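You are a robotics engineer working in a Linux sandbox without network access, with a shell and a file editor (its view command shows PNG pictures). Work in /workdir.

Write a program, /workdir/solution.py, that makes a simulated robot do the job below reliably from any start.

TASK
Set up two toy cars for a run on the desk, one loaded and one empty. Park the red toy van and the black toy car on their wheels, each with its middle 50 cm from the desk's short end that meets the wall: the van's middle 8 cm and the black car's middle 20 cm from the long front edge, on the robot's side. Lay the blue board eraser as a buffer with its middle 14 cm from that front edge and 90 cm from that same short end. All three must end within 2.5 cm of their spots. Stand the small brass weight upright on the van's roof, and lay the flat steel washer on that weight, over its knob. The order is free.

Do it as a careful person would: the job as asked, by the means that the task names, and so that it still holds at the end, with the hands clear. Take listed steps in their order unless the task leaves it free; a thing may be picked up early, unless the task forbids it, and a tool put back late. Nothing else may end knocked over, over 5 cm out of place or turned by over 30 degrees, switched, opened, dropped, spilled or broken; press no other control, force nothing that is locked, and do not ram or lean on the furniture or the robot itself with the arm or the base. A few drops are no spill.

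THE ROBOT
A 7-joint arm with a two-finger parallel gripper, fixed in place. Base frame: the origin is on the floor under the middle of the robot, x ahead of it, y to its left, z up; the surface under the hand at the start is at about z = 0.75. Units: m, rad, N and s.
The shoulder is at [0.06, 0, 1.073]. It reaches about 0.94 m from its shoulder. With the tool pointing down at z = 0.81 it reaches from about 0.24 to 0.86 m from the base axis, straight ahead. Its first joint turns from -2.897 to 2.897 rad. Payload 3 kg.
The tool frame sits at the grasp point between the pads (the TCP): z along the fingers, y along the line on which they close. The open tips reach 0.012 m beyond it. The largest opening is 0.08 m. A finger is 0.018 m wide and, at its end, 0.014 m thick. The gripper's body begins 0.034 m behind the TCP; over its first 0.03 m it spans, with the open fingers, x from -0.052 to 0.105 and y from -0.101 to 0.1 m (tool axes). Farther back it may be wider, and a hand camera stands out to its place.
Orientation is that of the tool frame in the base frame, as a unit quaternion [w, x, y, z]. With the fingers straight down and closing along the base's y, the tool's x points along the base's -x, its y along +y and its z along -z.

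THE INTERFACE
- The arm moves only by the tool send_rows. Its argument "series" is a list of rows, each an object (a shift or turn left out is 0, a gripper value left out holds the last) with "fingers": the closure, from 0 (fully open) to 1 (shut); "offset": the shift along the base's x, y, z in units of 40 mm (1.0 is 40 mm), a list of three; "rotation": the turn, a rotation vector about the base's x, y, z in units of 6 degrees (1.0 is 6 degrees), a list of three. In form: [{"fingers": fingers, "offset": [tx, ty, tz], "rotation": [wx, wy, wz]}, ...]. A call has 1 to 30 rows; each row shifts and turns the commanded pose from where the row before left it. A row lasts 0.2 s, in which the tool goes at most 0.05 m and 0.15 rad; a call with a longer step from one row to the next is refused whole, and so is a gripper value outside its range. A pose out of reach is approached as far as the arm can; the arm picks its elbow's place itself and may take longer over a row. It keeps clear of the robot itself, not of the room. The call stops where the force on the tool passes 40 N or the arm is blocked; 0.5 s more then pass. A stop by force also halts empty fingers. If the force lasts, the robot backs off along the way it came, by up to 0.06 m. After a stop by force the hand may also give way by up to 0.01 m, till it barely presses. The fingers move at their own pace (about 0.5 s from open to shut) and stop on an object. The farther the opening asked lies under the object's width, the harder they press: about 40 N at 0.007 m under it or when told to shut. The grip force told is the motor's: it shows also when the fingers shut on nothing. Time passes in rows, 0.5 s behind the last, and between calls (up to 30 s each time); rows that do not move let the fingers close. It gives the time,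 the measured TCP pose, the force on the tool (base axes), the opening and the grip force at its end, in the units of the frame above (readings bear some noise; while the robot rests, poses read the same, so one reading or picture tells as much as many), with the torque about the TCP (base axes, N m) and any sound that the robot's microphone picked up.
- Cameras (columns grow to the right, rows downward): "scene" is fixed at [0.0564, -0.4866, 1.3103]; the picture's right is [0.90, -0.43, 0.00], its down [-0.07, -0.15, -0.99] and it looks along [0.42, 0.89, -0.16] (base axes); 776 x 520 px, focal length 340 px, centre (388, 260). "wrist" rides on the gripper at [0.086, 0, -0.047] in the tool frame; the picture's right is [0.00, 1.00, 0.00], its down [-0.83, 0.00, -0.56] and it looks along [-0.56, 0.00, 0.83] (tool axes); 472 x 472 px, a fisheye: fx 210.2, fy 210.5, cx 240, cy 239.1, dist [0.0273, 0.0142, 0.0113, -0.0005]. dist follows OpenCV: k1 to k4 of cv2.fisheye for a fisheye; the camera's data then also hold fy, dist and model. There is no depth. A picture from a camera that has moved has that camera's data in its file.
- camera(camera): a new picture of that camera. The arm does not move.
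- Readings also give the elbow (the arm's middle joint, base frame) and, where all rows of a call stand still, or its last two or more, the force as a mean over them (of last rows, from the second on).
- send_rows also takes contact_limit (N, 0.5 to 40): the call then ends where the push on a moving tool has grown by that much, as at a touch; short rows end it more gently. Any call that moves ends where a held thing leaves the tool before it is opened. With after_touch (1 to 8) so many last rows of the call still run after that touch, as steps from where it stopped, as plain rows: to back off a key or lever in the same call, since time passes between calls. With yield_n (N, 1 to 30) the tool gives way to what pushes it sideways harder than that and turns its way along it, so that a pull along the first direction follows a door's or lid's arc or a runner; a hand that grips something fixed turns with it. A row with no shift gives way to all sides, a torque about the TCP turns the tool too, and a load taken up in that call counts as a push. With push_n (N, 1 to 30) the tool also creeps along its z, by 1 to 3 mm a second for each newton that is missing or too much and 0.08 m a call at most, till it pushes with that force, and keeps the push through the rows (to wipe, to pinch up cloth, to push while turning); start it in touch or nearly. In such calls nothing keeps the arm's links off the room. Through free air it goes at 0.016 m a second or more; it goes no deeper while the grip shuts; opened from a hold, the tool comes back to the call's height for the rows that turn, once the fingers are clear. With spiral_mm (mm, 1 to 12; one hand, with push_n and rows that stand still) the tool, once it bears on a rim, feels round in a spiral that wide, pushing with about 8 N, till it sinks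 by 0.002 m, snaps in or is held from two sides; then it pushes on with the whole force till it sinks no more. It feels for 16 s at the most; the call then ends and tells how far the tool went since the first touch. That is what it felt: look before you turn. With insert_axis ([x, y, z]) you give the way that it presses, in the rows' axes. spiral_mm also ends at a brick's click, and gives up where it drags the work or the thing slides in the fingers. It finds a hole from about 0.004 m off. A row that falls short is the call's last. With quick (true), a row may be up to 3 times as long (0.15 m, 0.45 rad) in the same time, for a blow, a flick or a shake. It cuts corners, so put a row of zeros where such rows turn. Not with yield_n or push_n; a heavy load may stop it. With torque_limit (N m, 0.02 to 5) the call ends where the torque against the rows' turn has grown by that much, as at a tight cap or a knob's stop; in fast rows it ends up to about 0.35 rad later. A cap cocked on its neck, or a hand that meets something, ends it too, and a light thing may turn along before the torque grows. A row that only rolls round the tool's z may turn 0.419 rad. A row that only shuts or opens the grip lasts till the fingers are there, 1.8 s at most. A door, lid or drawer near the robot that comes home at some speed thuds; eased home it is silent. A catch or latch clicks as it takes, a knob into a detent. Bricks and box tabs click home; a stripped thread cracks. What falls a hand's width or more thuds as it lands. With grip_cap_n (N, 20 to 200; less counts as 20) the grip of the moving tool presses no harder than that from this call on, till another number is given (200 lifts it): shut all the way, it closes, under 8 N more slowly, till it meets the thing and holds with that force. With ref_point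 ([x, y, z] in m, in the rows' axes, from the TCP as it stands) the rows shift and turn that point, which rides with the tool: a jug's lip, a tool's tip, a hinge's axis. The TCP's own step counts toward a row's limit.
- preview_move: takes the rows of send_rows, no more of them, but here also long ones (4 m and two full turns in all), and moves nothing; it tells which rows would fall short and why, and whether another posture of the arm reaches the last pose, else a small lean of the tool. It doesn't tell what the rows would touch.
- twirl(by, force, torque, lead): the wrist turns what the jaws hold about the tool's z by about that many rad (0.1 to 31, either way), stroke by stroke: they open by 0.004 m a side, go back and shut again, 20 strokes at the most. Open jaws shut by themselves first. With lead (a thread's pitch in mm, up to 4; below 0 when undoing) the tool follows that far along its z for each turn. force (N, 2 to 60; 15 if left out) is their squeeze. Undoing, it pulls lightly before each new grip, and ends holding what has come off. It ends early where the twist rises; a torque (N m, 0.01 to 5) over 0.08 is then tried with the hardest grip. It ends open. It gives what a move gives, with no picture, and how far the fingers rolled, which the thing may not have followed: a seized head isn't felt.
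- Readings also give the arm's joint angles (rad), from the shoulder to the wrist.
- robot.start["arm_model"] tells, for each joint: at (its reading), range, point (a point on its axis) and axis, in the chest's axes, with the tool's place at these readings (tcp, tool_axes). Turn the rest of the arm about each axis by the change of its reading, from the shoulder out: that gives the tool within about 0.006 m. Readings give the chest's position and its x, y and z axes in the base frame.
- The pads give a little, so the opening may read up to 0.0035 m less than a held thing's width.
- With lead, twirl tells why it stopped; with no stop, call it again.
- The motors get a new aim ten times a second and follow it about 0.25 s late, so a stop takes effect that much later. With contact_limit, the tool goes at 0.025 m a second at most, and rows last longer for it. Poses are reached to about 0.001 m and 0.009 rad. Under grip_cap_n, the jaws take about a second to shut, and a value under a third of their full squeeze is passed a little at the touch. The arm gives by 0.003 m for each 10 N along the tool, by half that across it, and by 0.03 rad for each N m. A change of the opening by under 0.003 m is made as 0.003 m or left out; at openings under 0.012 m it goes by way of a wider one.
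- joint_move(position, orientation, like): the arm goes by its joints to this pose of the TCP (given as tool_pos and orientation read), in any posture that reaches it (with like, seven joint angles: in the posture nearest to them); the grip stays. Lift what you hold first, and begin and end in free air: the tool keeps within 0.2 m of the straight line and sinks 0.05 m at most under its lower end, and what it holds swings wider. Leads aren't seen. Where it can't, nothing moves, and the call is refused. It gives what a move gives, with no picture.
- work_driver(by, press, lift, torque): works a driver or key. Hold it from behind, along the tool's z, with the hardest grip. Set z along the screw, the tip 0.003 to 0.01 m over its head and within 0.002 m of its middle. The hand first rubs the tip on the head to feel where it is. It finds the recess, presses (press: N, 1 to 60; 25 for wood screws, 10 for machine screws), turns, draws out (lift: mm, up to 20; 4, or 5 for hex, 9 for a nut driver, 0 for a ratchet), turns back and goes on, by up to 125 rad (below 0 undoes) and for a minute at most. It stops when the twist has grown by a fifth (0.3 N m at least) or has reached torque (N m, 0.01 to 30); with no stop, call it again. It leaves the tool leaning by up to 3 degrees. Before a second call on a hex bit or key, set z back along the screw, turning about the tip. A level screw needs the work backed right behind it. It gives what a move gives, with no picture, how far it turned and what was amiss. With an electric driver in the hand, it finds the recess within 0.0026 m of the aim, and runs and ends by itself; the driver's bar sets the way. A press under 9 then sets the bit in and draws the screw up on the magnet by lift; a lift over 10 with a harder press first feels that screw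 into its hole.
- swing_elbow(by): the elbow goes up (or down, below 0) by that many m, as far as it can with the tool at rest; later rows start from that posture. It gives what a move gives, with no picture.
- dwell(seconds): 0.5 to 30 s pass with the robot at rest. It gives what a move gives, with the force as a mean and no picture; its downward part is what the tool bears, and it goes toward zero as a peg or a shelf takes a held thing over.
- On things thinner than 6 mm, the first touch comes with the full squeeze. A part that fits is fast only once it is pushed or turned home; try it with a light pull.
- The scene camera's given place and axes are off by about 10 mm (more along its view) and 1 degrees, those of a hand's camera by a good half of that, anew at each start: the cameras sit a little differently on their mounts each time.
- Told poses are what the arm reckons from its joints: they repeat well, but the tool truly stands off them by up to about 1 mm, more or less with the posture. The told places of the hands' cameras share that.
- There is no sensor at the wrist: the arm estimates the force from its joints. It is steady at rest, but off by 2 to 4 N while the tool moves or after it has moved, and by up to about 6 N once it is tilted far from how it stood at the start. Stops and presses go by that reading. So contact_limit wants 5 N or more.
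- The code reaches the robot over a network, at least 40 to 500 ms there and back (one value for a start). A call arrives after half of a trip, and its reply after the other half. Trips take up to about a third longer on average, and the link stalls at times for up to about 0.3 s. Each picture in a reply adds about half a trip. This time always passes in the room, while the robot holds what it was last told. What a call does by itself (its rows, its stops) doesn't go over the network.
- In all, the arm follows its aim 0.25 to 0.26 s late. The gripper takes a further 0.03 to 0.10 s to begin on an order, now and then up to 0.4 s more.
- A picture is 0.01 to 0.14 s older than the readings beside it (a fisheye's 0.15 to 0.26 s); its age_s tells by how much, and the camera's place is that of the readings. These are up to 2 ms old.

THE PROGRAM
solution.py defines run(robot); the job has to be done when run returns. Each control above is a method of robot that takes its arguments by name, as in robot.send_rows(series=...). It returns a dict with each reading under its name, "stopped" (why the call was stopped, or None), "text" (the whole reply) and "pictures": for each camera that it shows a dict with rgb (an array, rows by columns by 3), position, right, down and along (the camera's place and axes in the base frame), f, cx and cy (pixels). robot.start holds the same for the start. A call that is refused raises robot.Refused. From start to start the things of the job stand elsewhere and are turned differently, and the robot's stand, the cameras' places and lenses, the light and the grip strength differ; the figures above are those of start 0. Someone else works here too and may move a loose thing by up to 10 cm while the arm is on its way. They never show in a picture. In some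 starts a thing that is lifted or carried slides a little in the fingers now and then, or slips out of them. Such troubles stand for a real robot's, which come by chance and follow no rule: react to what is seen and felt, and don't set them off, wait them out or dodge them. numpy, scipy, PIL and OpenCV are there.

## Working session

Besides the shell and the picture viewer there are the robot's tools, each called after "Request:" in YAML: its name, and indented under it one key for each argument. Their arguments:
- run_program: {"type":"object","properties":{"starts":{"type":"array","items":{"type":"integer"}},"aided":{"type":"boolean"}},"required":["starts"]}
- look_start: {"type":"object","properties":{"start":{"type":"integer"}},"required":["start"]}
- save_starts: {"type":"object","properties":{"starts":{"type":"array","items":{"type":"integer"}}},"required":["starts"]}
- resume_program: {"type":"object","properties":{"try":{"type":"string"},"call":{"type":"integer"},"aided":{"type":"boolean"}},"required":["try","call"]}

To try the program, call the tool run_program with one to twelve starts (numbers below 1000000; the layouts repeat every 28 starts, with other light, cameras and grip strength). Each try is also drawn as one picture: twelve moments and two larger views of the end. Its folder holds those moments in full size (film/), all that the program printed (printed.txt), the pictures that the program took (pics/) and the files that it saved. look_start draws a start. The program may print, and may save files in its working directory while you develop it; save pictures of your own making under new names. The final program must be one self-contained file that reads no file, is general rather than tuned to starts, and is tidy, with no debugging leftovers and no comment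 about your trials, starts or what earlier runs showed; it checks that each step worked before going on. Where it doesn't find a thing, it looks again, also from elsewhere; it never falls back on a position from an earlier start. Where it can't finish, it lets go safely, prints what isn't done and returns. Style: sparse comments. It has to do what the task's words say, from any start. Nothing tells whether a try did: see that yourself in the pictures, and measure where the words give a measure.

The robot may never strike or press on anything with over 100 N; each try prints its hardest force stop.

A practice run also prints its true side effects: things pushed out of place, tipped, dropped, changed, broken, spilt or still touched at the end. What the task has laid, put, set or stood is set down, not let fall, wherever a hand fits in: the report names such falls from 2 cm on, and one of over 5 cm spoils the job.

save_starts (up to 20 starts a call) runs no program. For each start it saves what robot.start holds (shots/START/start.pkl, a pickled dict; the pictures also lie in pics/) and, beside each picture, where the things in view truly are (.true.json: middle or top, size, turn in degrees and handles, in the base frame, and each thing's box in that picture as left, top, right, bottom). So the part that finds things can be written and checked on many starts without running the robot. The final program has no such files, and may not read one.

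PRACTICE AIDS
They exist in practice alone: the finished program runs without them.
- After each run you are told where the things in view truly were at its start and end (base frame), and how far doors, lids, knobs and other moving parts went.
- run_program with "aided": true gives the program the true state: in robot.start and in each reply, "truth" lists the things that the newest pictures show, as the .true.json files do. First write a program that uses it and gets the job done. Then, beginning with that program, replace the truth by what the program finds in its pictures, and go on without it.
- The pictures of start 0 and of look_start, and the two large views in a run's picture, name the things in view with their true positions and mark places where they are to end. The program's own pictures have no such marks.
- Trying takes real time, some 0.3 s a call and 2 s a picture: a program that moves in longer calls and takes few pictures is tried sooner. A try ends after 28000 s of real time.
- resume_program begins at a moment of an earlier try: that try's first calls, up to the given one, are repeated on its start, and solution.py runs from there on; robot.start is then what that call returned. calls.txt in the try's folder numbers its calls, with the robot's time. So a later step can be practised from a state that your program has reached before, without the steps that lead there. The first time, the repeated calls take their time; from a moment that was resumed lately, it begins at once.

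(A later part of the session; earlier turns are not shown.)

```bash
cd /workdir && cat mk.sh && wc -l src/*.py && cat src/g_job.py
```

```text
#!/bin/bash
# mk.sh [dev]
python - "$@" <<'P'
import glob,sys
s='\n\n'.join(open(f).read() for f in sorted(glob.glob('/workdir/src/*.py')))
for a in sys.argv[1:]: s+=open('/workdir/'+('devhook.py' if a=='dev' else a)).read()
open('/workdir/solution.py','w').write(s); compile(s,'solution.py','exec'); print(len(s.splitlines()),'lines')
P
  213 src/a_view.py
   55 src/b_desk.py
   83 src/c_spot.py
  171 src/d_fit.py
  151 src/e_room.py
  142 src/f_arm.py
  645 src/g_job.py
 1460 total
GOAL = {VAN: (0.50, 0.08, 0), CAR: (0.50, 0.20, 0), ERASER: (0.90, 0.14, 90)}
ORDER = (VAN, ERASER, CAR, WEIGHT, WASHER)
BEARERS = {WEIGHT: {VAN}, WASHER: {VAN, WEIGHT}}
SURE = {VAN: 0.22, CAR: 0.36, ERASER: 0.3, WEIGHT: 0.28, WASHER: 0.25}
CLEAR_FIT = 0.33
TIP_HEIGHT = {VAN: 0.0035, CAR: 0.003, ERASER: 0.013, WEIGHT: 0.002, WASHER: 0.0}
# Carried this high, a slipping thing drops clear of the fingers instead of jamming under them.
CLEARANCE = {VAN: 0.025, CAR: 0.022, ERASER: 0.019, WEIGHT: 0.0, WASHER: 0.0}
ROOF = -0.011  # from the van's middle to its roof's
SHOULDER = 0.0093  # height of the weight's body, under the knob
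ON_END = -45.0  # the tilt that stands an overturned car on its far end
STRETCH = 0.008  # the arm's reserve beyond its easy reach
TRIES = 10
# Where the camera stands for the survey: u, v and yaw from the front edge's direction.
SURVEY = ((0.33, 0.20, 110), (0.47, 0.03, 90), (0.55, 0.30, 240), (0.70, 0.03, 90), (0.72, 0.20, 15), (0.92, 0.22, 90),
          (0.95, 0.03, 90), (1.12, 0.03, 70), (1.20, 0.15, 180), (1.00, 0.36, 225), (0.82, 0.38, 255))

Grasp = namedtuple("Grasp", "cost pose opening width")


def camera_over(xy, z, yaw, tilt=0.0):
    """The tool pose that puts the camera at this place."""
    return np.r_[np.r_[xy, z] - attitude(yaw, tilt) @ LENS, yaw, tilt]


def tip_depth(tilt):
    return TIP * np.cos(np.radians(tilt)) + 0.009 * abs(np.sin(np.radians(tilt)))


def usable_yaw(yaw, xy):
    return wrap(yaw, bearing(xy) + 45)


def righting_grips(car):
    """From its roof, a car is turned end over end by its higher end; from its side, it is rolled by both ends."""
    length, width, _ = SIZE[car.name]
    if car.lean > 145:
        return [((50 - tilt) / 10 - sign * 5 * car.axes[2, 0], bearing(sign * car.axes[:, 0]), tilt, 0.018, width)
                for sign in (1, -1) for tilt in (50.0, 40.0)]
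    return [(4 + tilt / 5, bearing(-car.axes[:, 2]), tilt, 0.0, length) for tilt in (-20.0, -10.0)]


def grip_options(thing, square, on_rim):
    """Ways to set the hand on a thing, as cost, yaw, tilt, slide along the hand's heading and width gripped."""
    length, width, height = SIZE[thing.name]
    if thing.name not in ROUND:
        width = height + 0.002 if 45 < thing.lean < 145 else width
        slides = np.array([0, -1, 1, -2, 2, -3, 3]) * (0.013 if thing.name == ERASER else 0.008)
        ways = [(tilt / 30 + 60 * abs(slide) + 2 * (abs(slide) > 0.2 * length), thing.yaw + turn, tilt, slide, width)
                for turn in (0, 180) for tilt in (0.0, 20.0, 30.0, 40.0, 50.0) for slide in slides]
        if thing.lean > 45:
            ways = righting_grips(thing) + [(5 + cost, yaw, tilt, *rest) for cost, yaw, tilt, *rest in ways if tilt < 35]
        elif thing.name in CARS:
            ways += [(5 + tilt / 30 + 200 * abs(slide), thing.yaw + turn, tilt, slide, length)
                     for turn in (90, 270) for tilt in (0.0, 30.0) for slide in (0, -0.005, 0.005)]
            # Far out, a car may have to be taken a little askew; only by its middle, or it rolls away.
            ways += [(7.9, thing.yaw + turn, 30.0, -0.002, width) for turn in (-20, 20, 160, 200)]
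    elif thing.name == WEIGHT and thing.lean > 45:
        away = bearing(-thing.axes[:, 2])
        ways = [(0, away, -15.0, -0.001, width), (1.5, away, -8.0, -0.002, width)]
        ways += [(5, away + turn, 0.0, slide, width) for turn in (0, 90, 180, 270) for slide in (0, -0.005, 0.005)]
    else:
        yaws = square + np.arange(-180, 180, 15)
        if thing.lean > 15:
            yaws = bearing(thing.axes[:, 2]) + np.array([0, 180, -20, 160, 20, 200])
        stances = [(0.0, slide) for slide in (0, -0.003, 0.003, -0.006, 0.006)] + [(-8.0, 0.003), (-16.0, 0.003)]
        ways = [(on_rim * 3 * abs(np.sin(np.radians(yaw - square))) + 400 * abs(slide) - tilt / 16, yaw, tilt, slide, width)
                for yaw in yaws for tilt, slide in stances]
    return [(cost + abs(wrap(yaw - square)) / 150, yaw, *rest) for cost, yaw, *rest in ways]


class Job:
    def __init__(self, robot):
        self.arm = Arm(robot)
        self.things = {}
        self.done = set()
        self.handled = self.doubted = None
        self.shaken = set()
        self.slides = [0.0]
        self.misses = []
        self.desk = self.room = None

    # Looking

    def overlook(self, xy, yaw):
        """A picture from cruising height, as nearly over `xy` as the arm reaches."""
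        pose = camera_over(xy, CRUISE - LENS[2], usable_yaw(yaw, xy))
        pose[3] = np.clip(pose[3], bearing(pose) - 112, bearing(pose) + 202)
        while strain(pose[:3], *pose[3:]) > 0:
            pose[:2] += 0.01 * heading(bearing(pose)) * np.sign(0.55 - np.linalg.norm(pose[:2]))
        self.arm.cruise(pose)
        return self.arm.look()

    def find_desk(self):
        views = [self.arm.look(self.arm.robot.start["pictures"]["wrist"])]
        for turn in (0, 60, -60, 120):
            if turn:
                views.append(self.overlook(0.45 * heading(bearing(self.arm.place)), turn))
            yaw, distance, strength = find_front_edge(views)
            if strength > 0.7:
                break
        if strength < 0.4:
            raise Mishap("the desk's front edge was not found")
        views = []
        for along in (-0.15, -0.32, -0.45, -0.56):
            views.append(self.overlook(along * heading(yaw) + (distance + 0.08) * heading(yaw + 90), yaw + 180))
            end, strength = find_end(views, yaw, distance)
            if strength > 0.45 and along - end < 0.36:
                self.desk = Desk(end * heading(yaw) + distance * heading(yaw + 90), yaw)
                return views
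        raise Mishap("the desk's end at the wall was not found")

    def survey(self):
        return [self.overlook(self.desk.point(u, v), self.desk.yaw + yaw) for u, v, yaw in SURVEY]

    def learn_desk(self):
        views = self.find_desk() + self.survey()
        points = grid(self.desk.point(0.7, 0.2), 0.65, 0.22, 0.001, self.desk.yaw)
        calibrate(views, points, 0.001, self.desk.coords(points)[..., 1] > 0.045)
        for view in views:
            view.clear = view.find_clear()
        yaw, distance, _ = find_front_edge(views, find_front_edge(views))
        end = find_end(views, yaw, distance)[0]
        # The rounded edges turn dark a little inside the outline.
        self.desk = Desk((end - 0.009) * heading(yaw) + (distance - 0.0015) * heading(yaw + 90), yaw)
        self.room = Room(self.desk, views)
        for name in ORDER:
            if self.note(self.search(name, views)):
                self.room.erase(self.things[name])

    def others(self, *names):
        return [thing for name, thing in self.things.items() if name not in names]

    def riders(self, name):
        van = self.things.get(VAN) if name == VAN else None
        return [thing.name for thing in self.others(name) if thing.aloft and is_over(van, thing.xy)]

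    def beside(self, name):
        return self.others(name, *self.riders(name))

    def note(self, thing):
        """Remember a thing's pose, if there is one; what rides on it has gone along."""
        if thing:
            old = self.things.get(thing.name)
            if old and np.abs(thing.points() - old.points()).max() > 0.005:
                for name in self.riders(thing.name):
                    self.things[name] = Thing(name, thing.place + thing.axes @ ((self.things[name].place - old.place) @ old.axes))
                    self.done.discard(name)
            self.things[thing.name] = thing
        return thing

    def search(self, name, views, near=None, reach=0.17):
        """The thing as the pictures show it, roughly, or None."""
        centre, size = (self.desk.point(0.75, 0.26), (0.75, 0.3)) if near is None else (near, (reach + 0.05,) * 2)
        points = grid(centre, *size, 0.002, self.desk.yaw)
        allowed = (self.desk.coords(points) > 0.005).all(-1)
        if near is not None:
            allowed &= np.linalg.norm(points - near, axis=-1) < reach
        leads = [spot(name, views, points, allowed)]
        van = self.things.get(VAN)
        if name in ROUND and van and (near is None or is_over(van, near, reach)):
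            roof = grid(van.xy, 0.06, 0.06, 0.001, self.desk.yaw)
            leads += [spot(name, views, roof, np.linalg.norm(roof - van.xy, axis=-1) < 0.035, TOP + SIZE[VAN][2] + up)
                      for up in {0, SHOULDER * (name == WASHER)}]
        lead = best_of(leads)
        if lead.score > SURE[name]:
            return lead
        if name == VAN and name in self.shaken and near is not None and CAR in self.things:
            # A toppled van shows its dark underside.
            lead = spot(CAR, views, points, allowed & ~self.room.footprint(self.things[CAR], 0.012)[self.room.cells(points)])
            if lead.score > SURE[CAR]:
                return standing(VAN, lead.xy, lead.yaw)
        return None

    def find(self, name):
        """Look near the thing's last place from two sides, then all over the desk."""
        self.done.discard(name)
        last = self.things.get(name)
        if last and self.note(self.search(name, [self.overlook(last.xy, self.desk.yaw + turn) for turn in (200, 70)], last.xy)):
            return
        if not self.note(self.search(name, self.survey())):
            self.things.pop(name, None)
            raise Mishap(f"the {name} was not found")
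        if not last:
            self.room.erase(self.things[name])

    def glance(self, name):
        """On the way to a thing, see that nothing along its route has been shifted."""
        u = (self.desk.coords(self.things[name].xy)[0] + GOAL.get(name, GOAL[VAN])[0]) / 2
        xy = self.desk.point(u, 0.14)
        view = self.overlook(xy, self.desk.yaw + 90)
        for thing in self.others(name, WASHER):
            shown = np.linalg.norm(thing.xy - xy) < 0.33 and view.shows(thing) > 0.999
            if shown and not thing.aloft:
                seen = self.search(thing.name, [view], thing.xy, 0.05)
                if not seen or not seen.is_near(thing):
                    self.find(thing.name)

    def travel(self, pose):
        """Take the empty hand to a pose: up as far as needed, across and down."""
        arm = self.arm
        way = np.linspace(arm.pose, pose, 25)
        way[:, 2] = z = max(arm.place[2], pose[2])
        points = np.array([p[:3] + hand_points(arm.opening) @ attitude(*p[3:]).T for p in way])
        z += max(0, self.room.lift(self.room.heights(self.others(), 0.012), points).max() + 0.01)
        if z > 0.9 or np.linalg.norm(pose[:2] - arm.place[:2]) > 0.2 or overreaches(way[0], way[-1]) or arm.wound:
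            arm.cruise(np.r_[pose[:2], CRUISE, pose[3:]])
        else:
            if z > arm.place[2] + 0.002:
                arm.rise(z - arm.place[2], 0.02)
            arm.move(np.r_[pose[:2], z, pose[3:]], step=0.02)
        if abs(arm.place[2] - pose[2]) > 0.002:
            arm.move(pose, step=0.02)

    def is_free(self, pose, heights):
        points = pose[:3] + hand_points(0.08) @ attitude(*pose[3:]).T
        return strain(pose[:3], *pose[3:]) == 0 and self.room.lift(heights, points) < 0

    def look_down(self, thing, yaw, tilt=0.0, aside=0.0, height=None):
        """A close picture from over the thing, with the hand turned as nearly to `yaw` as there is room for."""
        heights = self.room.heights(self.others(), 0.012)
        z = thing.place[2] + (height or (0.1 if thing.name in ROUND else 0.14))
        options = [(abs(turn) + abs(lean - tilt) + 2000 * up + 2000 * back, yaw + turn, lean, up, back)
                   for turn in range(-180, 180, 15) for lean in {0.0, tilt, 30.0, 45.0}
                   for up in (0, 0.03, 0.06, 0.12) for back in (0, 0.03, 0.06, 0.11)]
        for _, angle, lean, up, back in sorted(options):
            pose = camera_over(thing.xy - (back + aside) * heading(angle), z + up, usable_yaw(angle, thing.xy), lean)
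            if self.is_free(pose, heights):
                self.travel(pose)
                return self.arm.look()
        raise Mishap(f"there is no way to look at the {thing.name}")

    def sight(self, guess, view):
        van, views = self.things.get(VAN), [view]
        if guess.name in ROUND and is_over(van, guess.xy, 0.014):
            van = fit(van, views, (0, 1, 3))
            van = self.things[VAN] = van if van.score > CLEAR_FIT * view.shows(van) else self.check(VAN)
            if guess.name == WASHER:
                views += [self.look_down(guess, van.yaw + turn, aside=0.07) for turn in (10, 180)]
        thing = measure(guess, views, van)
        if thing.name in self.shaken:
            flanks = [self.look_down(thing, thing.yaw + turn, aside=0.115, height=0.075) for turn in (90, 270)]
            lying = posture(thing, views + flanks)
            if lying.lean > 45:
                return fit(lying, views, (0, 1, 3))
            if thing.score > CLEAR_FIT:
                self.shaken.discard(thing.name)
        if thing.name == WASHER and thing.aloft and thing.lean < 14 and shows_brass(views, thing, 0.004):
            self.things[WEIGHT] = standing(WEIGHT, thing.xy, 0, TOP + SIZE[VAN][2])
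        return thing

    def examine(self, name):
        """The thing's pose from a close look; it is searched for where it has gone."""
        for _ in range(5):
            if name not in self.things:
                self.find(name)
            guess = self.things[name]
            grasps = self.grasps(guess)
            view = self.look_down(guess, *(grasps[0].pose[3:] if grasps else [self.desk.yaw + 90]))
            lead = self.search(name, [view], guess.xy, 0.06) or guess
            if not lead.is_near(guess):
                self.note(lead)
                continue
            thing = self.sight(lead, view)
            if thing.score > CLEAR_FIT:
                return self.note(thing)
            self.find(name)
        raise Mishap(f"the {name} could not be made out")

    # Handling

    def grasps(self, thing, ignore=None):
        """Ways to take the thing, the best first."""
        name = thing.name
        if name == WASHER:
            tips = max(TOP, thing.place[2] - 0.003)
        elif name in CARS and thing.lean > 45:
            tips = TOP + 0.002
        else:
            tips = TIP_HEIGHT[name] + (thing.points()[:, 2].min() if thing.aloft else TOP)
        under = {WEIGHT: VAN, WASHER: WEIGHT}.get(name) if thing.aloft else None
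        others = self.others(name, ignore, under)
< truncated lines 300-365 >
...s end, tool pose on the roof and shift."""
        stances = [(0.0, usable_yaw(car.yaw + turn, car.xy), 0.0) for turn in (90, 270)]
        stances += [(ahead, bearing(car.xy) + 180, 45.0) for ahead in (0.0, 0.01, 0.02)]
        poses = [np.r_[car.xy + ahead * way, TOP + SIZE[car.name][2] + tip_depth(tilt), yaw, tilt]
                 for ahead, yaw, tilt in stances]
        pose = min(poses, key=lambda pose: max(strain(pose[:3], *pose[3:], 0.01), STRETCH))
        bumper = lifted(car.xy + SIZE[car.name][0] / 2 * way + np.outer([-0.008, 0, 0.008], heading(car.yaw + 90)), TOP)
        body = np.vstack([bumper, pose[:3] + hand_points(0) @ attitude(*pose[3:]).T])
        heights = self.room.heights(self.others(car.name), 0.0)
        for run in np.arange(0, 0.1, 0.01):
            shift = np.r_[run * way, 0]
            if strain(pose[:3] + shift, *pose[3:]) > STRETCH:
                return
            if run:
                if self.room.lift(heights, body + shift) > 0.002 or self.desk.coords(bumper + shift)[:, 1].min() < RIM:
                    return
                for grasp in self.grasps(standing(car.name, car.xy + run * way, car.yaw))[:1]:
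                    yield grasp.cost + 10 * run, pose, shift

    def helpful_roll(self, car):
        """Where a car is too far out or too hemmed in for the fingers: the roll that frees it best, if any does."""
        cost = min([grasp.cost for grasp in self.grasps(car)], default=np.inf)
        if cost < np.inf and not any(np.linalg.norm(old[:2] - car.xy) < 0.03 for old in self.misses):
            return None
        rolls = [roll for turn in (0, 180) for roll in self.rolls(car, heading(car.yaw + turn)) if roll[0] < cost - 3]
        return min(rolls, key=lambda roll: roll[0])[1:] if rolls else None

    def roll(self, car, pose, shift):
        """Roll a car with the fingertips on its roof."""
        arm, name = self.arm, car.name
        self.travel(pose + [0, 0, 0.012, 0, 0])
        self.handled = name
        arm.grip(0)
        arm.settle(pose + [0, 0, 0.006, 0, 0], 0.002)
        if not arm.lower(pose - [0, 0, 0.01, 0, 0], 0.0007):
            raise Mishap(f"the fingers missed the {name}")
        arm.rise(-0.001)
        arm.move(arm.pose + np.r_[shift, 0, 0], step=0.003)
        self.note(standing(name, car.xy + shift[:2], car.yaw))
        self.let_go()

    def route(self, hold, start, end):
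        return self.room.route(self.beside(hold.name), hold.body(), start, end, hold.name in CARS)

    def carry(self, hold, end):
        arm = self.arm
        poses = self.route(hold, arm.pose, end)
        poses[:, 2] = np.maximum(poses[:, 2], hold.pose(end[:2], TOP + CLEARANCE[hold.name], arm.yaw, arm.tilt)[2])
        try:
            arm.move(poses[0], step=0.006)
            arm.move(*poses[1:], step=0.01)
        finally:
            self.note(hold.below(arm.pose))

    def set_down(self, hold, pose):
        """Lower what is held till it is felt to rest, and let go; a washer pressed on its rim would flip."""
        arm = self.arm
        floor = TOP + (0.001 if hold.name == WASHER else -0.003)
        arm.settle(np.r_[pose[:2], arm.place[2], pose[3:]], 0.001)
        arm.lower(np.r_[pose[:2], hold.pose(pose[:2], floor, *pose[3:])[2:]])
        if pose[4] == ON_END:
            self.tip_over(hold)
        self.release(hold, SIZE[hold.name][2] + 0.015)

    def tip_over(self, hold):
        """Let a car that stands on its far end pivot between the pads, down onto its wheels."""
        arm = self.arm
        top, radius = arm.pose, arm.place[2] - TOP
        arc = [top + np.r_[-radius * sin * heading(top[3]), radius * (cos - 1), 0, -top[4] * (1 - cos) / 0.7]
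               for cos, sin in map(heading, range(6, 73, 6))]
        arm.move(*arc, step=0.003)
        arm.lower(np.r_[arm.place[:2], TOP + TIP + 0.001, arm.pose[3:]])

    def release(self, hold, rise):
        """Ease the grip, then open clear of the thing's full width: a soft one springs back."""
        arm = self.arm
        arm.grip(arm.opening + 0.006)
        arm.grip(hold.width + 0.012)
        arm.rise(rise, 0.008)
        arm.grip(0.08)

    def let_go(self):
        """Set down whatever the fingers still hold, and take the hand up out of the way."""
        arm = self.arm
        arm.load = None
        arm.send([{}, {}])
        if arm.squeezes and arm.opening > 0.003:
            arm.lower(np.r_[arm.place[:2], TOP + tip_depth(arm.tilt), arm.pose[3:]], 0.0015)
            arm.grip(1.4 * arm.opening + 0.01)
        arm.follow([np.r_[arm.place[:2], max(arm.place[2], TOP + 0.075), arm.pose[3:]]], 0.01)
        arm.grip(0.08)

    # The steps of the job

    def at_goal(self, name):
        u, v, yaw = GOAL[name]
        return standing(name, self.desk.point(u, v), self.desk.yaw + yaw)

    def is_placed(self, thing, within=0.012):
        if thing.name in GOAL:
            goal = self.at_goal(thing.name)
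            return thing.lean < 14 and thing.distance(goal) < within and abs(wrap(thing.yaw - goal.yaw, period=180)) < 25
        van, weight = self.things.get(VAN), self.things.get(WEIGHT)
        if not van or not weight or thing.lean > 14:
            return False
        off = np.abs((thing.xy - van.xy) @ van.axes[:2, :2] - [ROOF, 0])
        if thing.name == WEIGHT:
            return all(off < [0.008, 0.0035])
        level = TOP + SIZE[VAN][2] + SHOULDER + 0.002
        return all(off < [0.012, 0.007]) and thing.distance(weight) < 0.004 and abs(thing.place[2] - level) < 0.003

    def check(self, name, within=0.012):
        """Look closely at a thing and note whether it is where it belongs."""
        self.done.discard(name)
        thing = self.examine(name)
        if self.is_placed(thing, within):
            self.done |= {name, WEIGHT} if name == WASHER else {name}
        return thing

    def destination(self, hold, start):
        """The tool pose that rests what was taken at `start` where it belongs."""
        name, tilt = hold.name, start[4]
        if name in GOAL:
            goal = self.at_goal(name)
            turns = wrap(goal.yaw - hold.below(start).yaw) + 180 * np.arange(-2, 3)
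            backward = (name == VAN) * 100 * np.array([0, 1, 0, 1, 0])
            costs = np.abs(turns) + backward + [1e5 * strain(goal.place, start[3] + turn, tilt) for turn in turns]
            return hold.pose(goal.xy, TOP, start[3] + turns[costs.argmin()], tilt)
        van, roof = self.things[VAN], TOP + SIZE[VAN][2]
        yaw = wrap(van.yaw + 90, self.desk.yaw + 90, 180)
        if name == WEIGHT:
            return hold.pose(van.xy + ROOF * heading(van.yaw), roof, yaw, tilt)
        return hold.pose(self.things[WEIGHT].xy, roof + SIZE[WEIGHT][2] + 0.003, yaw, tilt)

    def crowding(self, thing):
        """Another thing that leaves the fingers no room to take this one."""
        if self.grasps(thing):
            return None
        return next((other for other in self.beside(thing.name) if self.grasps(thing, other.name)), None)

    def in_the_way(self, thing):
        """Another thing on this one's goal or in the lane to it, and that lane as a row of things."""
        room, name = self.room, thing.name
        _, start, _, width = self.best_grasp(thing)
        hold = Hold(thing, start, width)
        poses = self.route(hold, start, self.destination(hold, start))
        lane = [hold.below(pose) for pose in poses[::2]]
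        for other in self.beside(name):
            if other.name not in self.done:
                on_goal = name in GOAL and (room.footprint(self.at_goal(name), 0.024) & room.footprint(other)).any()
                if on_goal or other.name != WASHER and self.is_flown_over(other, hold, start, poses):
                    return other, lane
        return None, lane

    def is_flown_over(self, other, hold, start, poses):
        area = self.room.footprint(other)
        high = [pose for pose in poses if pose[2] > start[2] + CARRY + 0.004]
        return any(area[self.room.cells(pose[:3] + hold.points @ attitude(*pose[3:]).T)].any() for pose in high)

    def spare_pose(self, hold, lane):
        """The tool pose for the nearest bare place off the lane; a toppled thing is turned toward upright in it."""
        room, arm, name = self.room, self.arm, hold.name
        tilt, yaws = arm.tilt, [self.desk.yaw + 90]
        if name in CARS and hold.lean > 145 and tilt > 35:
            tilt, yaws = ON_END, self.desk.yaw + np.array([0, 180])
        elif name != WASHER and hold.lean > 45 and tilt < -3:
            tilt, yaws = 52.0, yaws if name in CARS else self.desk.yaw + np.array([0, 90, 135, 180])
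        elif name in GOAL:
            # A car on its side can be rolled best with its roof toward the robot.
            axis, aim, step = (2, -90, 360) if 45 < hold.lean < 145 else (0, 0, 90 if name == ERASER else 180)
            yaws = arm.yaw + wrap(self.desk.yaw + aim - bearing(arm.axes @ hold.axes[:, axis])) + np.arange(-360, 361, step)
        taken = self.beside(name) + [self.at_goal(key) for key in GOAL] + list(lane)
        tight, roomy = (room.heights(taken, margin) for margin in (0.016, 0.032))
        places = grid(self.desk.point(0.75, 0.15), 0.47, 0.11, 0.01, self.desk.yaw).reshape(-1, 2)
        options = []
        for yaw in yaws:
            pose = hold.pose(np.zeros(2), TOP, yaw, tilt)
            tcp = pose[:3] + lifted(places, 0.0)
            points = tcp[:, None] + hold.body(0.008) @ attitude(yaw, tilt).T
            inside = self.desk.coords(points[:, :len(hold.points)])[..., 1].min(1)
            price = np.linalg.norm(places - arm.place[:2], axis=1) + abs(yaw - arm.yaw) / 2000
            price += 0.06 * (room.lift(roomy, points) > 0) + 3 * np.maximum(0.07 - inside, 0) * (name != ERASER)
            price += 5 * np.maximum(0.6 - np.linalg.norm(places, axis=1), 0) * (abs(tilt - arm.tilt) > 5)
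            far = strain(tcp, yaw, tilt, 0.025) + strain(tcp, yaw, arm.tilt) > 0
            price[(room.lift(tight, points) > 0) | (inside < RIM + 0.006) | far] = np.inf
            options.append((price.min(), np.r_[tcp[price.argmin()], yaw, tilt]))
        price, pose = min(options, key=lambda option: option[0])
        if price == np.inf:
            raise Mishap(f"there is no free place for the {name}")
        return pose

    def put_aside(self, hold, lane=()):
        pose = self.spare_pose(hold, lane)
        self.carry(hold, pose)
        if abs(pose[4] - self.arm.tilt) > 5:
            above = pose + [0, 0, CARRY, 0, 0]
            self.arm.move(np.r_[above[:4], self.arm.tilt], above, step=0.01)
        self.set_down(hold, pose)

    def thread(self, hold, pose):
        """Lower the washer round the knob; where it lands on the knob instead, try again, then a little to each side."""
        arm = self.arm
        for shift in [np.zeros(2)] * 2 + [0.0012 * heading(pose[3] + turn) for turn in (180, 0, 90, 270)]:
            aim = pose + np.r_[shift, 0, 0, 0]
            arm.lower(aim, 0.002)
            arm.settle(aim, 0.0004)
            arm.lower(aim - [0, 0, 0.009, 0, 0], 0.0007)
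            level = hold.is_level(arm.look(), self.slides[-1])
            if level and arm.place[2] < aim[2] - 0.007:
                return True
            arm.rise(aim[2] - arm.place[2], 0.002)
            if not level:
                break
        return False

    def crown_weight(self, hold, pose):
        """Lower the washer over the knob, unless it has slid in the fingers or the weight has gone."""
        arm = self.arm
        self.done.discard(WEIGHT)
        self.carry(hold, pose)
        view = arm.look()
        # A slide that reads the same after a fresh grip is the camera's error.
        self.slides.append(hold.slide(view))
        slid = np.abs(np.subtract(self.slides[:-1], self.slides[-1])).min() > 0.0014
        if slid or not shows_brass([view], self.things[WEIGHT], -0.001) or not self.thread(hold, pose):
            return self.put_aside(hold)
        self.things[WASHER] = standing(WASHER, self.things[WEIGHT].xy, 0, TOP + SIZE[VAN][2] + SHOULDER)
        self.release(hold, 0.018)

    def advance(self, name):
        """One try at bringing a thing to where it belongs."""
        if name in self.things and not self.things[name].aloft:
            if name == WEIGHT:
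                # The roof is small, and a nudge is enough to roll the van.
                self.check(VAN)
            self.glance(name)
        thing = self.check(name)
        if name in self.done:
            return
        if blocker := self.crowding(thing):
            return self.put_aside(self.pick(self.examine(blocker.name)))
        if name in CARS and thing.lean < 14 and (roll := self.helpful_roll(thing)):
            return self.roll(thing, *roll)
        if thing.lean > 14 or name == WASHER and (thing.place[2] > TOP + 0.003 or self.is_on_rim(thing)):
            return self.put_aside(self.pick(thing))
        if not BEARERS.get(name, set()) <= self.done:
            return
        blocker, lane = self.in_the_way(thing)
        if blocker:
            return self.put_aside(self.pick(self.examine(blocker.name)), lane)
        hold = self.pick(thing)
        pose = self.destination(hold, self.arm.pose)
        if name == WASHER:
            return self.crown_weight(hold, pose)
        self.carry(hold, pose)
        self.set_down(hold, pose)

    def next_step(self, tries):
        """A washer up on the van hides the weight, so it goes first; else each thing waits for what bears it."""
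        if WASHER in self.riders(VAN) and WASHER not in self.done and tries[WASHER] < TRIES:
            return WASHER
        return next((name for name in ORDER if name not in self.done and tries[name] < TRIES
                     and BEARERS.get(name, set()) <= self.done), None)

    def attempt(self, step, name, *args):
        try:
            step(name, *args)
        except (Mishap, self.arm.robot.Refused) as trouble:
            print(f"{name}: {trouble}")
            self.shaken |= {self.handled} & set(CARS)
            self.let_go()

    def work(self):
        tries = dict.fromkeys(ORDER, 0)
        while self.next_step(tries):
            while name := self.next_step(tries):
                tries[name] += 1
                self.attempt(self.advance, name)
                if self.handled:
                    self.attempt(self.check, self.handled)
                    self.handled = None
            for name in (ERASER, CAR, VAN, WASHER):
                if name in self.done:
                    self.done.discard(WEIGHT if name == WASHER else name)
                    self.attempt(self.check, name, 0.018)


def run(robot):
    job = Job(robot)
    try:
        job.learn_desk()
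        job.work()
    except Exception as trouble:
        print(f"Stopped: {trouble}")
    job.let_go()
    job.arm.follow([np.r_[job.arm.place[:2], CRUISE, job.arm.pose[3:]]], 0.025)
    left = [name for name in ORDER if name not in job.done]
    print("Not done: " + ", ".join(left) if left else "Done.")
```

```bash
cd /workdir && cat src/c_spot.py && cat tmp/u3.py && cat exp_11.py
```

```text
VAN, CAR, ERASER, WEIGHT, WASHER = "red van", "black car", "eraser", "brass weight", "washer"
SIZE = {VAN: (0.076, 0.030, 0.024), CAR: (0.076, 0.030, 0.020), ERASER: (0.110, 0.045, 0.028),
        WEIGHT: (0.016, 0.016, 0.0167), WASHER: (0.024, 0.024, 0.0025)}
CARS, ROUND = (VAN, CAR), (WEIGHT, WASHER)


def likeness(view, name):
    """For each pixel, how well its colour suits the thing."""
    if name == VAN:
        return ramp(view.red, 0.2, 0.55)
    if name == ERASER:
        return ramp(view.red, -0.35, -0.6) * ramp(view.yellow, -0.25, -0.45)
    if name == WEIGHT:
        return ramp(view.yellow - 1.5 * np.clip(view.red, -0.2, 0.5), 0.0, 0.45) * ramp(view.warmth, 0.3, 0.6)
    grey = ramp(view.warmth, 0.75, 0.2)
    if name == WASHER:
        return grey
    tinted = np.maximum(ramp(view.yellow, -0.42, -0.58), ramp(view.red, 0.3, 0.6))
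    return grey * (0.3 + 0.7 * ramp(view.light, -0.3, -0.8)) * (1 - tinted)


def fuse(views, images, points, z, most=1.6):
    """The images laid on a level raster, steep sights without glare counting most; NaN where none sees it."""
    total, weight = 0, 0
    for view, image in zip(views, images):
        place = view.pose()[0]
        slant = np.linalg.norm(points - place[:2], axis=-1) / (place[2] - z)
        layers = np.dstack([image, view.clear, view.glare]).astype(np.float32)
        value, clear, glare = np.moveaxis(view.sample(layers, lifted(points, z)), -1, 0)
        w = (clear > 0.99) * (slant < most) * ramp(glare, 1.02, 0.0) ** 3 / (0.5 + slant ** 2) ** 2
        total, weight = total + w * value, weight + w
    return np.where(weight > 0, total / np.maximum(weight, 1e-9), np.nan).astype(np.float32)


def average(image, region):
    return cv2.filter2D(image, -1, (region / region.sum()).astype(np.float32), borderType=cv2.BORDER_REPLICATE)


def match_block(image, step, length, width, yaw):
    a, b = np.moveaxis(grid([0, 0], 0.07, 0.07, step, -yaw), -1, 0)
    inside = (np.abs(a) < length / 2 - 0.002) & (np.abs(b) < width / 2 - 0.002)
    halves = [average(image, inside & (a * s >= 0)) for s in (-1, 1)]
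    sides = [average(image, (np.abs(a) < length / 2) & (np.abs(b * s - width / 2 - 0.007) < 0.004)) for s in (-1, 1)]
    ends = average(image, (np.abs(np.abs(a) - length / 2 - 0.007) < 0.004) & (np.abs(b) < width / 2))
    return (np.minimum(*halves) + sum(halves)) / 3 - 0.5 * np.maximum(*sides) - 0.25 * sum(sides) - 0.5 * ends


def match_round(image, step, name):
    a, b = np.moveaxis(grid([0, 0], 0.022, 0.022, step), -1, 0)
    r = np.hypot(a, b)
    sectors = [a * x + b * y > 0.7 * r for x, y in map(heading, range(0, 360, 45))]
    if name == WEIGHT:
        around = np.sort([average(image, s & (r > 0.012) & (r < 0.02)) for s in sectors], 0)
        return average(image, r < 0.0075) - 0.7 * around[-1] - 0.7 * around[-3]
    ring = np.array([average(image, s & (r > 0.0075) & (r < 0.011)) for s in sectors])
    around = np.array([average(image, s & (r > 0.0135) & (r < 0.017)) for s in sectors])
    return np.minimum(ring.min(0) - average(image, r < 0.005), np.sort(ring - around, 0)[2])


def sprawling(mask, step):
    """Where the mask belongs to a patch much too long for the weight, such as a measuring tape."""
    labels, _ = ndimage.label(ndimage.binary_dilation(mask, iterations=round(0.004 / step)))
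    lengths = [step * np.hypot(*labels[box].shape) for box in ndimage.find_objects(labels)]
    return np.r_[0, lengths][labels] > 0.07


def spot(name, views, points, allowed, floor=TOP, clutter=False):
    """The likeliest place for the thing on a raster; known clutter counts as bare desk."""
    along = points[0, 1] - points[0, 0]
    step = np.linalg.norm(along)
    level = floor + (0.85 if name in (ERASER, WASHER) else 0.55) * SIZE[name][2]
    image = fuse(views, [likeness(v, name) for v in views], points, level)
    seen = cv2.erode(np.isfinite(image).astype(np.uint8), np.ones((9, 9), np.uint8)) > 0
    image = np.nan_to_num(image) * np.logical_not(clutter)
    if name == WEIGHT:
        seen &= ~sprawling(image > 0.6, step)
    peaks = []
    for yaw in [0] if name in ROUND else np.arange(0, 180, 7.5):
        scores = match_round(image, step, name) if name in ROUND else match_block(image, step, *SIZE[name][:2], yaw)
        scores[~(allowed & seen)] = -1
        at = np.unravel_index(scores.argmax(), scores.shape)
        peaks.append(Thing(name, [*points[at], floor + SIZE[name][2] / 2], yaw + bearing(along), score=float(scores[at])))
    return best_of(peaks)
import sys,time; sys.path.insert(0,'.'); sys.path.insert(0,'tmp')
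from dev import *
S=src(); CAR='black car'
def mkroom(D):
    room=S['Room'].__new__(S['Room']); room.desk=desk=S['Desk'](*D['desk'])
    room.points=S['grid'](desk.point(0.76,0.28),0.76,0.44,0.004,desk.yaw); room.origin=desk.coords(room.points[0,0]); room.u,room.v=np.moveaxis(desk.coords(room.points),-1,0); room.fixed=D['fixed']; return room
def test(room,views,near,reach,T,margin):
    desk=room.desk
    centre,size=(desk.point(0.75,0.26),(0.75,0.3)) if near is None else (near,(reach+0.05,)*2)
    pts=S['grid'](centre,*size,0.002,desk.yaw); allowed=(desk.coords(pts)>0.005).all(-1)
    if near is not None: allowed&=np.linalg.norm(pts-near,axis=-1)<reach
    cl=room.heights([],margin)>0; car=S['standing'](CAR,T['centre'][:2],T['yaw'])
    a=S['spot'](CAR,views,pts,allowed,clutter=cl[room.cells(pts)])
    b=S['spot'](CAR,views,pts,allowed,clutter=(cl|room.footprint(car,0.016))[room.cells(pts)])
    return a.score if a.distance(car)<0.02 else np.nan, b.score, np.round(desk.coords(b.xy),2)
if __name__=='__main__':
  out=[]
  for r,D in devruns(sys.argv[1]):
    if D['fixed'] is None or D['fixed'].shape!=(221,381): continue
    room=mkroom(D); L=D['log']
    if 'black toy car' not in L[-1]['all']: continue
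    sv=[e for e in L if e['tag'].startswith('learn')]; fv=[e for e in L if e['tag'].endswith('find')]
    if not sv or 'black toy car' not in sv[-1]['all']: continue
    V=[mkview(S,e,D['mount']) for e in sv]; T=sv[-1]['all']['black toy car']
    res=[('survey',*test(room,V[-11:],None,0,T,0.004))]
    for i in range(len(V)-11,len(V)-1,2):
        res.append(('pair',*test(room,V[i:i+2],(V[i].pose()[0][:2]+V[i+1].pose()[0][:2])/2,0.17,T,0.004)))
    for a,b in zip(fv[::2],fv[1::2]):
        W=[mkview(S,e,D['mount']) for e in (a,b)]
        res.append(('find',*test(room,W,W[0].pose()[0][:2],0.17,b['all']['black toy car'],0.004)))
    print(r,' '.join('%s %.2f/%.2f%s'%(k[0][0],k[1],k[2],k[3] if k[2]>0.3 else '') for k in res),flush=True)


import pickle as _pk
def _job(robot, name):
    r = robot.send_rows(series=[{}]); robot.start = r
    job = Job(robot); robot.job = job
    D = _pk.load(open('/workdir/runs/%s/dev.pkl' % name, 'rb'))
    job.arm.mount[:] = D['mount']; job.arm.shifts = [D['shift']] * 12
    job.desk = Desk(*D['desk'])
    room = job.room = Room.__new__(Room); room.desk = job.desk
    room.points = grid(job.desk.point(0.76, 0.28), 0.76, 0.44, CELL, job.desk.yaw)
    room.origin = job.desk.coords(room.points[0, 0]); room.u, room.v = np.moveaxis(job.desk.coords(room.points), -1, 0); room.fixed = D['fixed']
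    for u in (0.5, 0.9): job.overlook(job.desk.point(u, 0.14), job.desk.yaw + 90)
    for n in ORDER:
        T = _spy.T[_NAMES[n]]; job.things[n] = Thing(n, T['centre'], T['yaw'] * (n not in ROUND))
    return job

def _truth(tag):
    T = _spy.T[_NAMES[CAR]]; xy = np.array(T['centre'][:2])
    print('  ##', tag, T['centre'], 'off %.0f' % wrap(bearing(xy) - T['yaw'], period=180), 'tilt', T['tilt'], 'r %.3f' % np.linalg.norm(xy))
def _get(job):
    for k in range(5):
        try:
            car = job.examine(CAR); _truth('try')
            if job.grasps(car):
                hold = job.pick(car); job.arm.look(); T = _spy.T[_NAMES[CAR]]
                print('  ## picked skew %.0f' % skew(car, job.arm.yaw), 'true middle', np.round((T['centre'] - job.arm.place) @ job.arm.axes * 1000, 1), 'yaw', wrap(T['yaw'] - job.arm.yaw, period=180))
                return hold
            job.roll_closer(car)
        except Mishap as e:
            print('  ## mishap', e); job.let_go()
            if 'not found' in str(e) or 'no way' in str(e): return
def _stage(job, hold, off, far, side):
    arm = job.arm; yaw = side + 180 - off
    for r in np.arange(0.93, 0.7, -0.005):
        pose = hold.pose(r * heading(side), TOP, yaw, arm.tilt)
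        if strain(pose[:3], *pose[3:]) == 0: break
    job.carry(hold, pose); job.set_down(hold, pose)
    car = job.examine(CAR); way = heading(wrap(car.yaw, bearing(car.xy), 180))
    run = next(d for d in np.arange(0, 0.2, 0.002) if np.linalg.norm(car.xy + d * way) > far)
    pose = np.r_[car.xy - 0.015 * way, TOP + SIZE[CAR][2] + tip_depth(45), bearing(car.xy) + 180, 45]
    job.travel(pose + [0, 0, 0.012, 0, 0]); arm.grip(0); arm.lower(pose - [0, 0, 0.01, 0, 0], 0.0007); arm.rise(-0.001)
    arm.move(arm.pose + np.r_[run * way, 0, 0, 0], step=0.003); job.note(standing(CAR, car.xy + run * way, car.yaw)); job.let_go()
    job.overlook(job.desk.point(0.9, 0.14), job.desk.yaw + 90)
def run(robot):
    job = _job(robot, '051_start70029')
    for off, far, side in [(15, 0.962, 13), (35, 0.952, 15), (47, 0.92, 16), (48, 0.955, 16), (60, 0.93, 16), (68, 0.90, 16), (-20, 0.955, 11), (75, 0.905, 16)]:
        hold = _get(job)
        if not hold: print('gave up'); break
        print('  ## STAGE', off, far)
        try: _stage(job, hold, off, far, side)
        except Mishap as e: print('  ## staging', e); job.let_go()
    print('last', bool(_get(job))); job.let_go()
```

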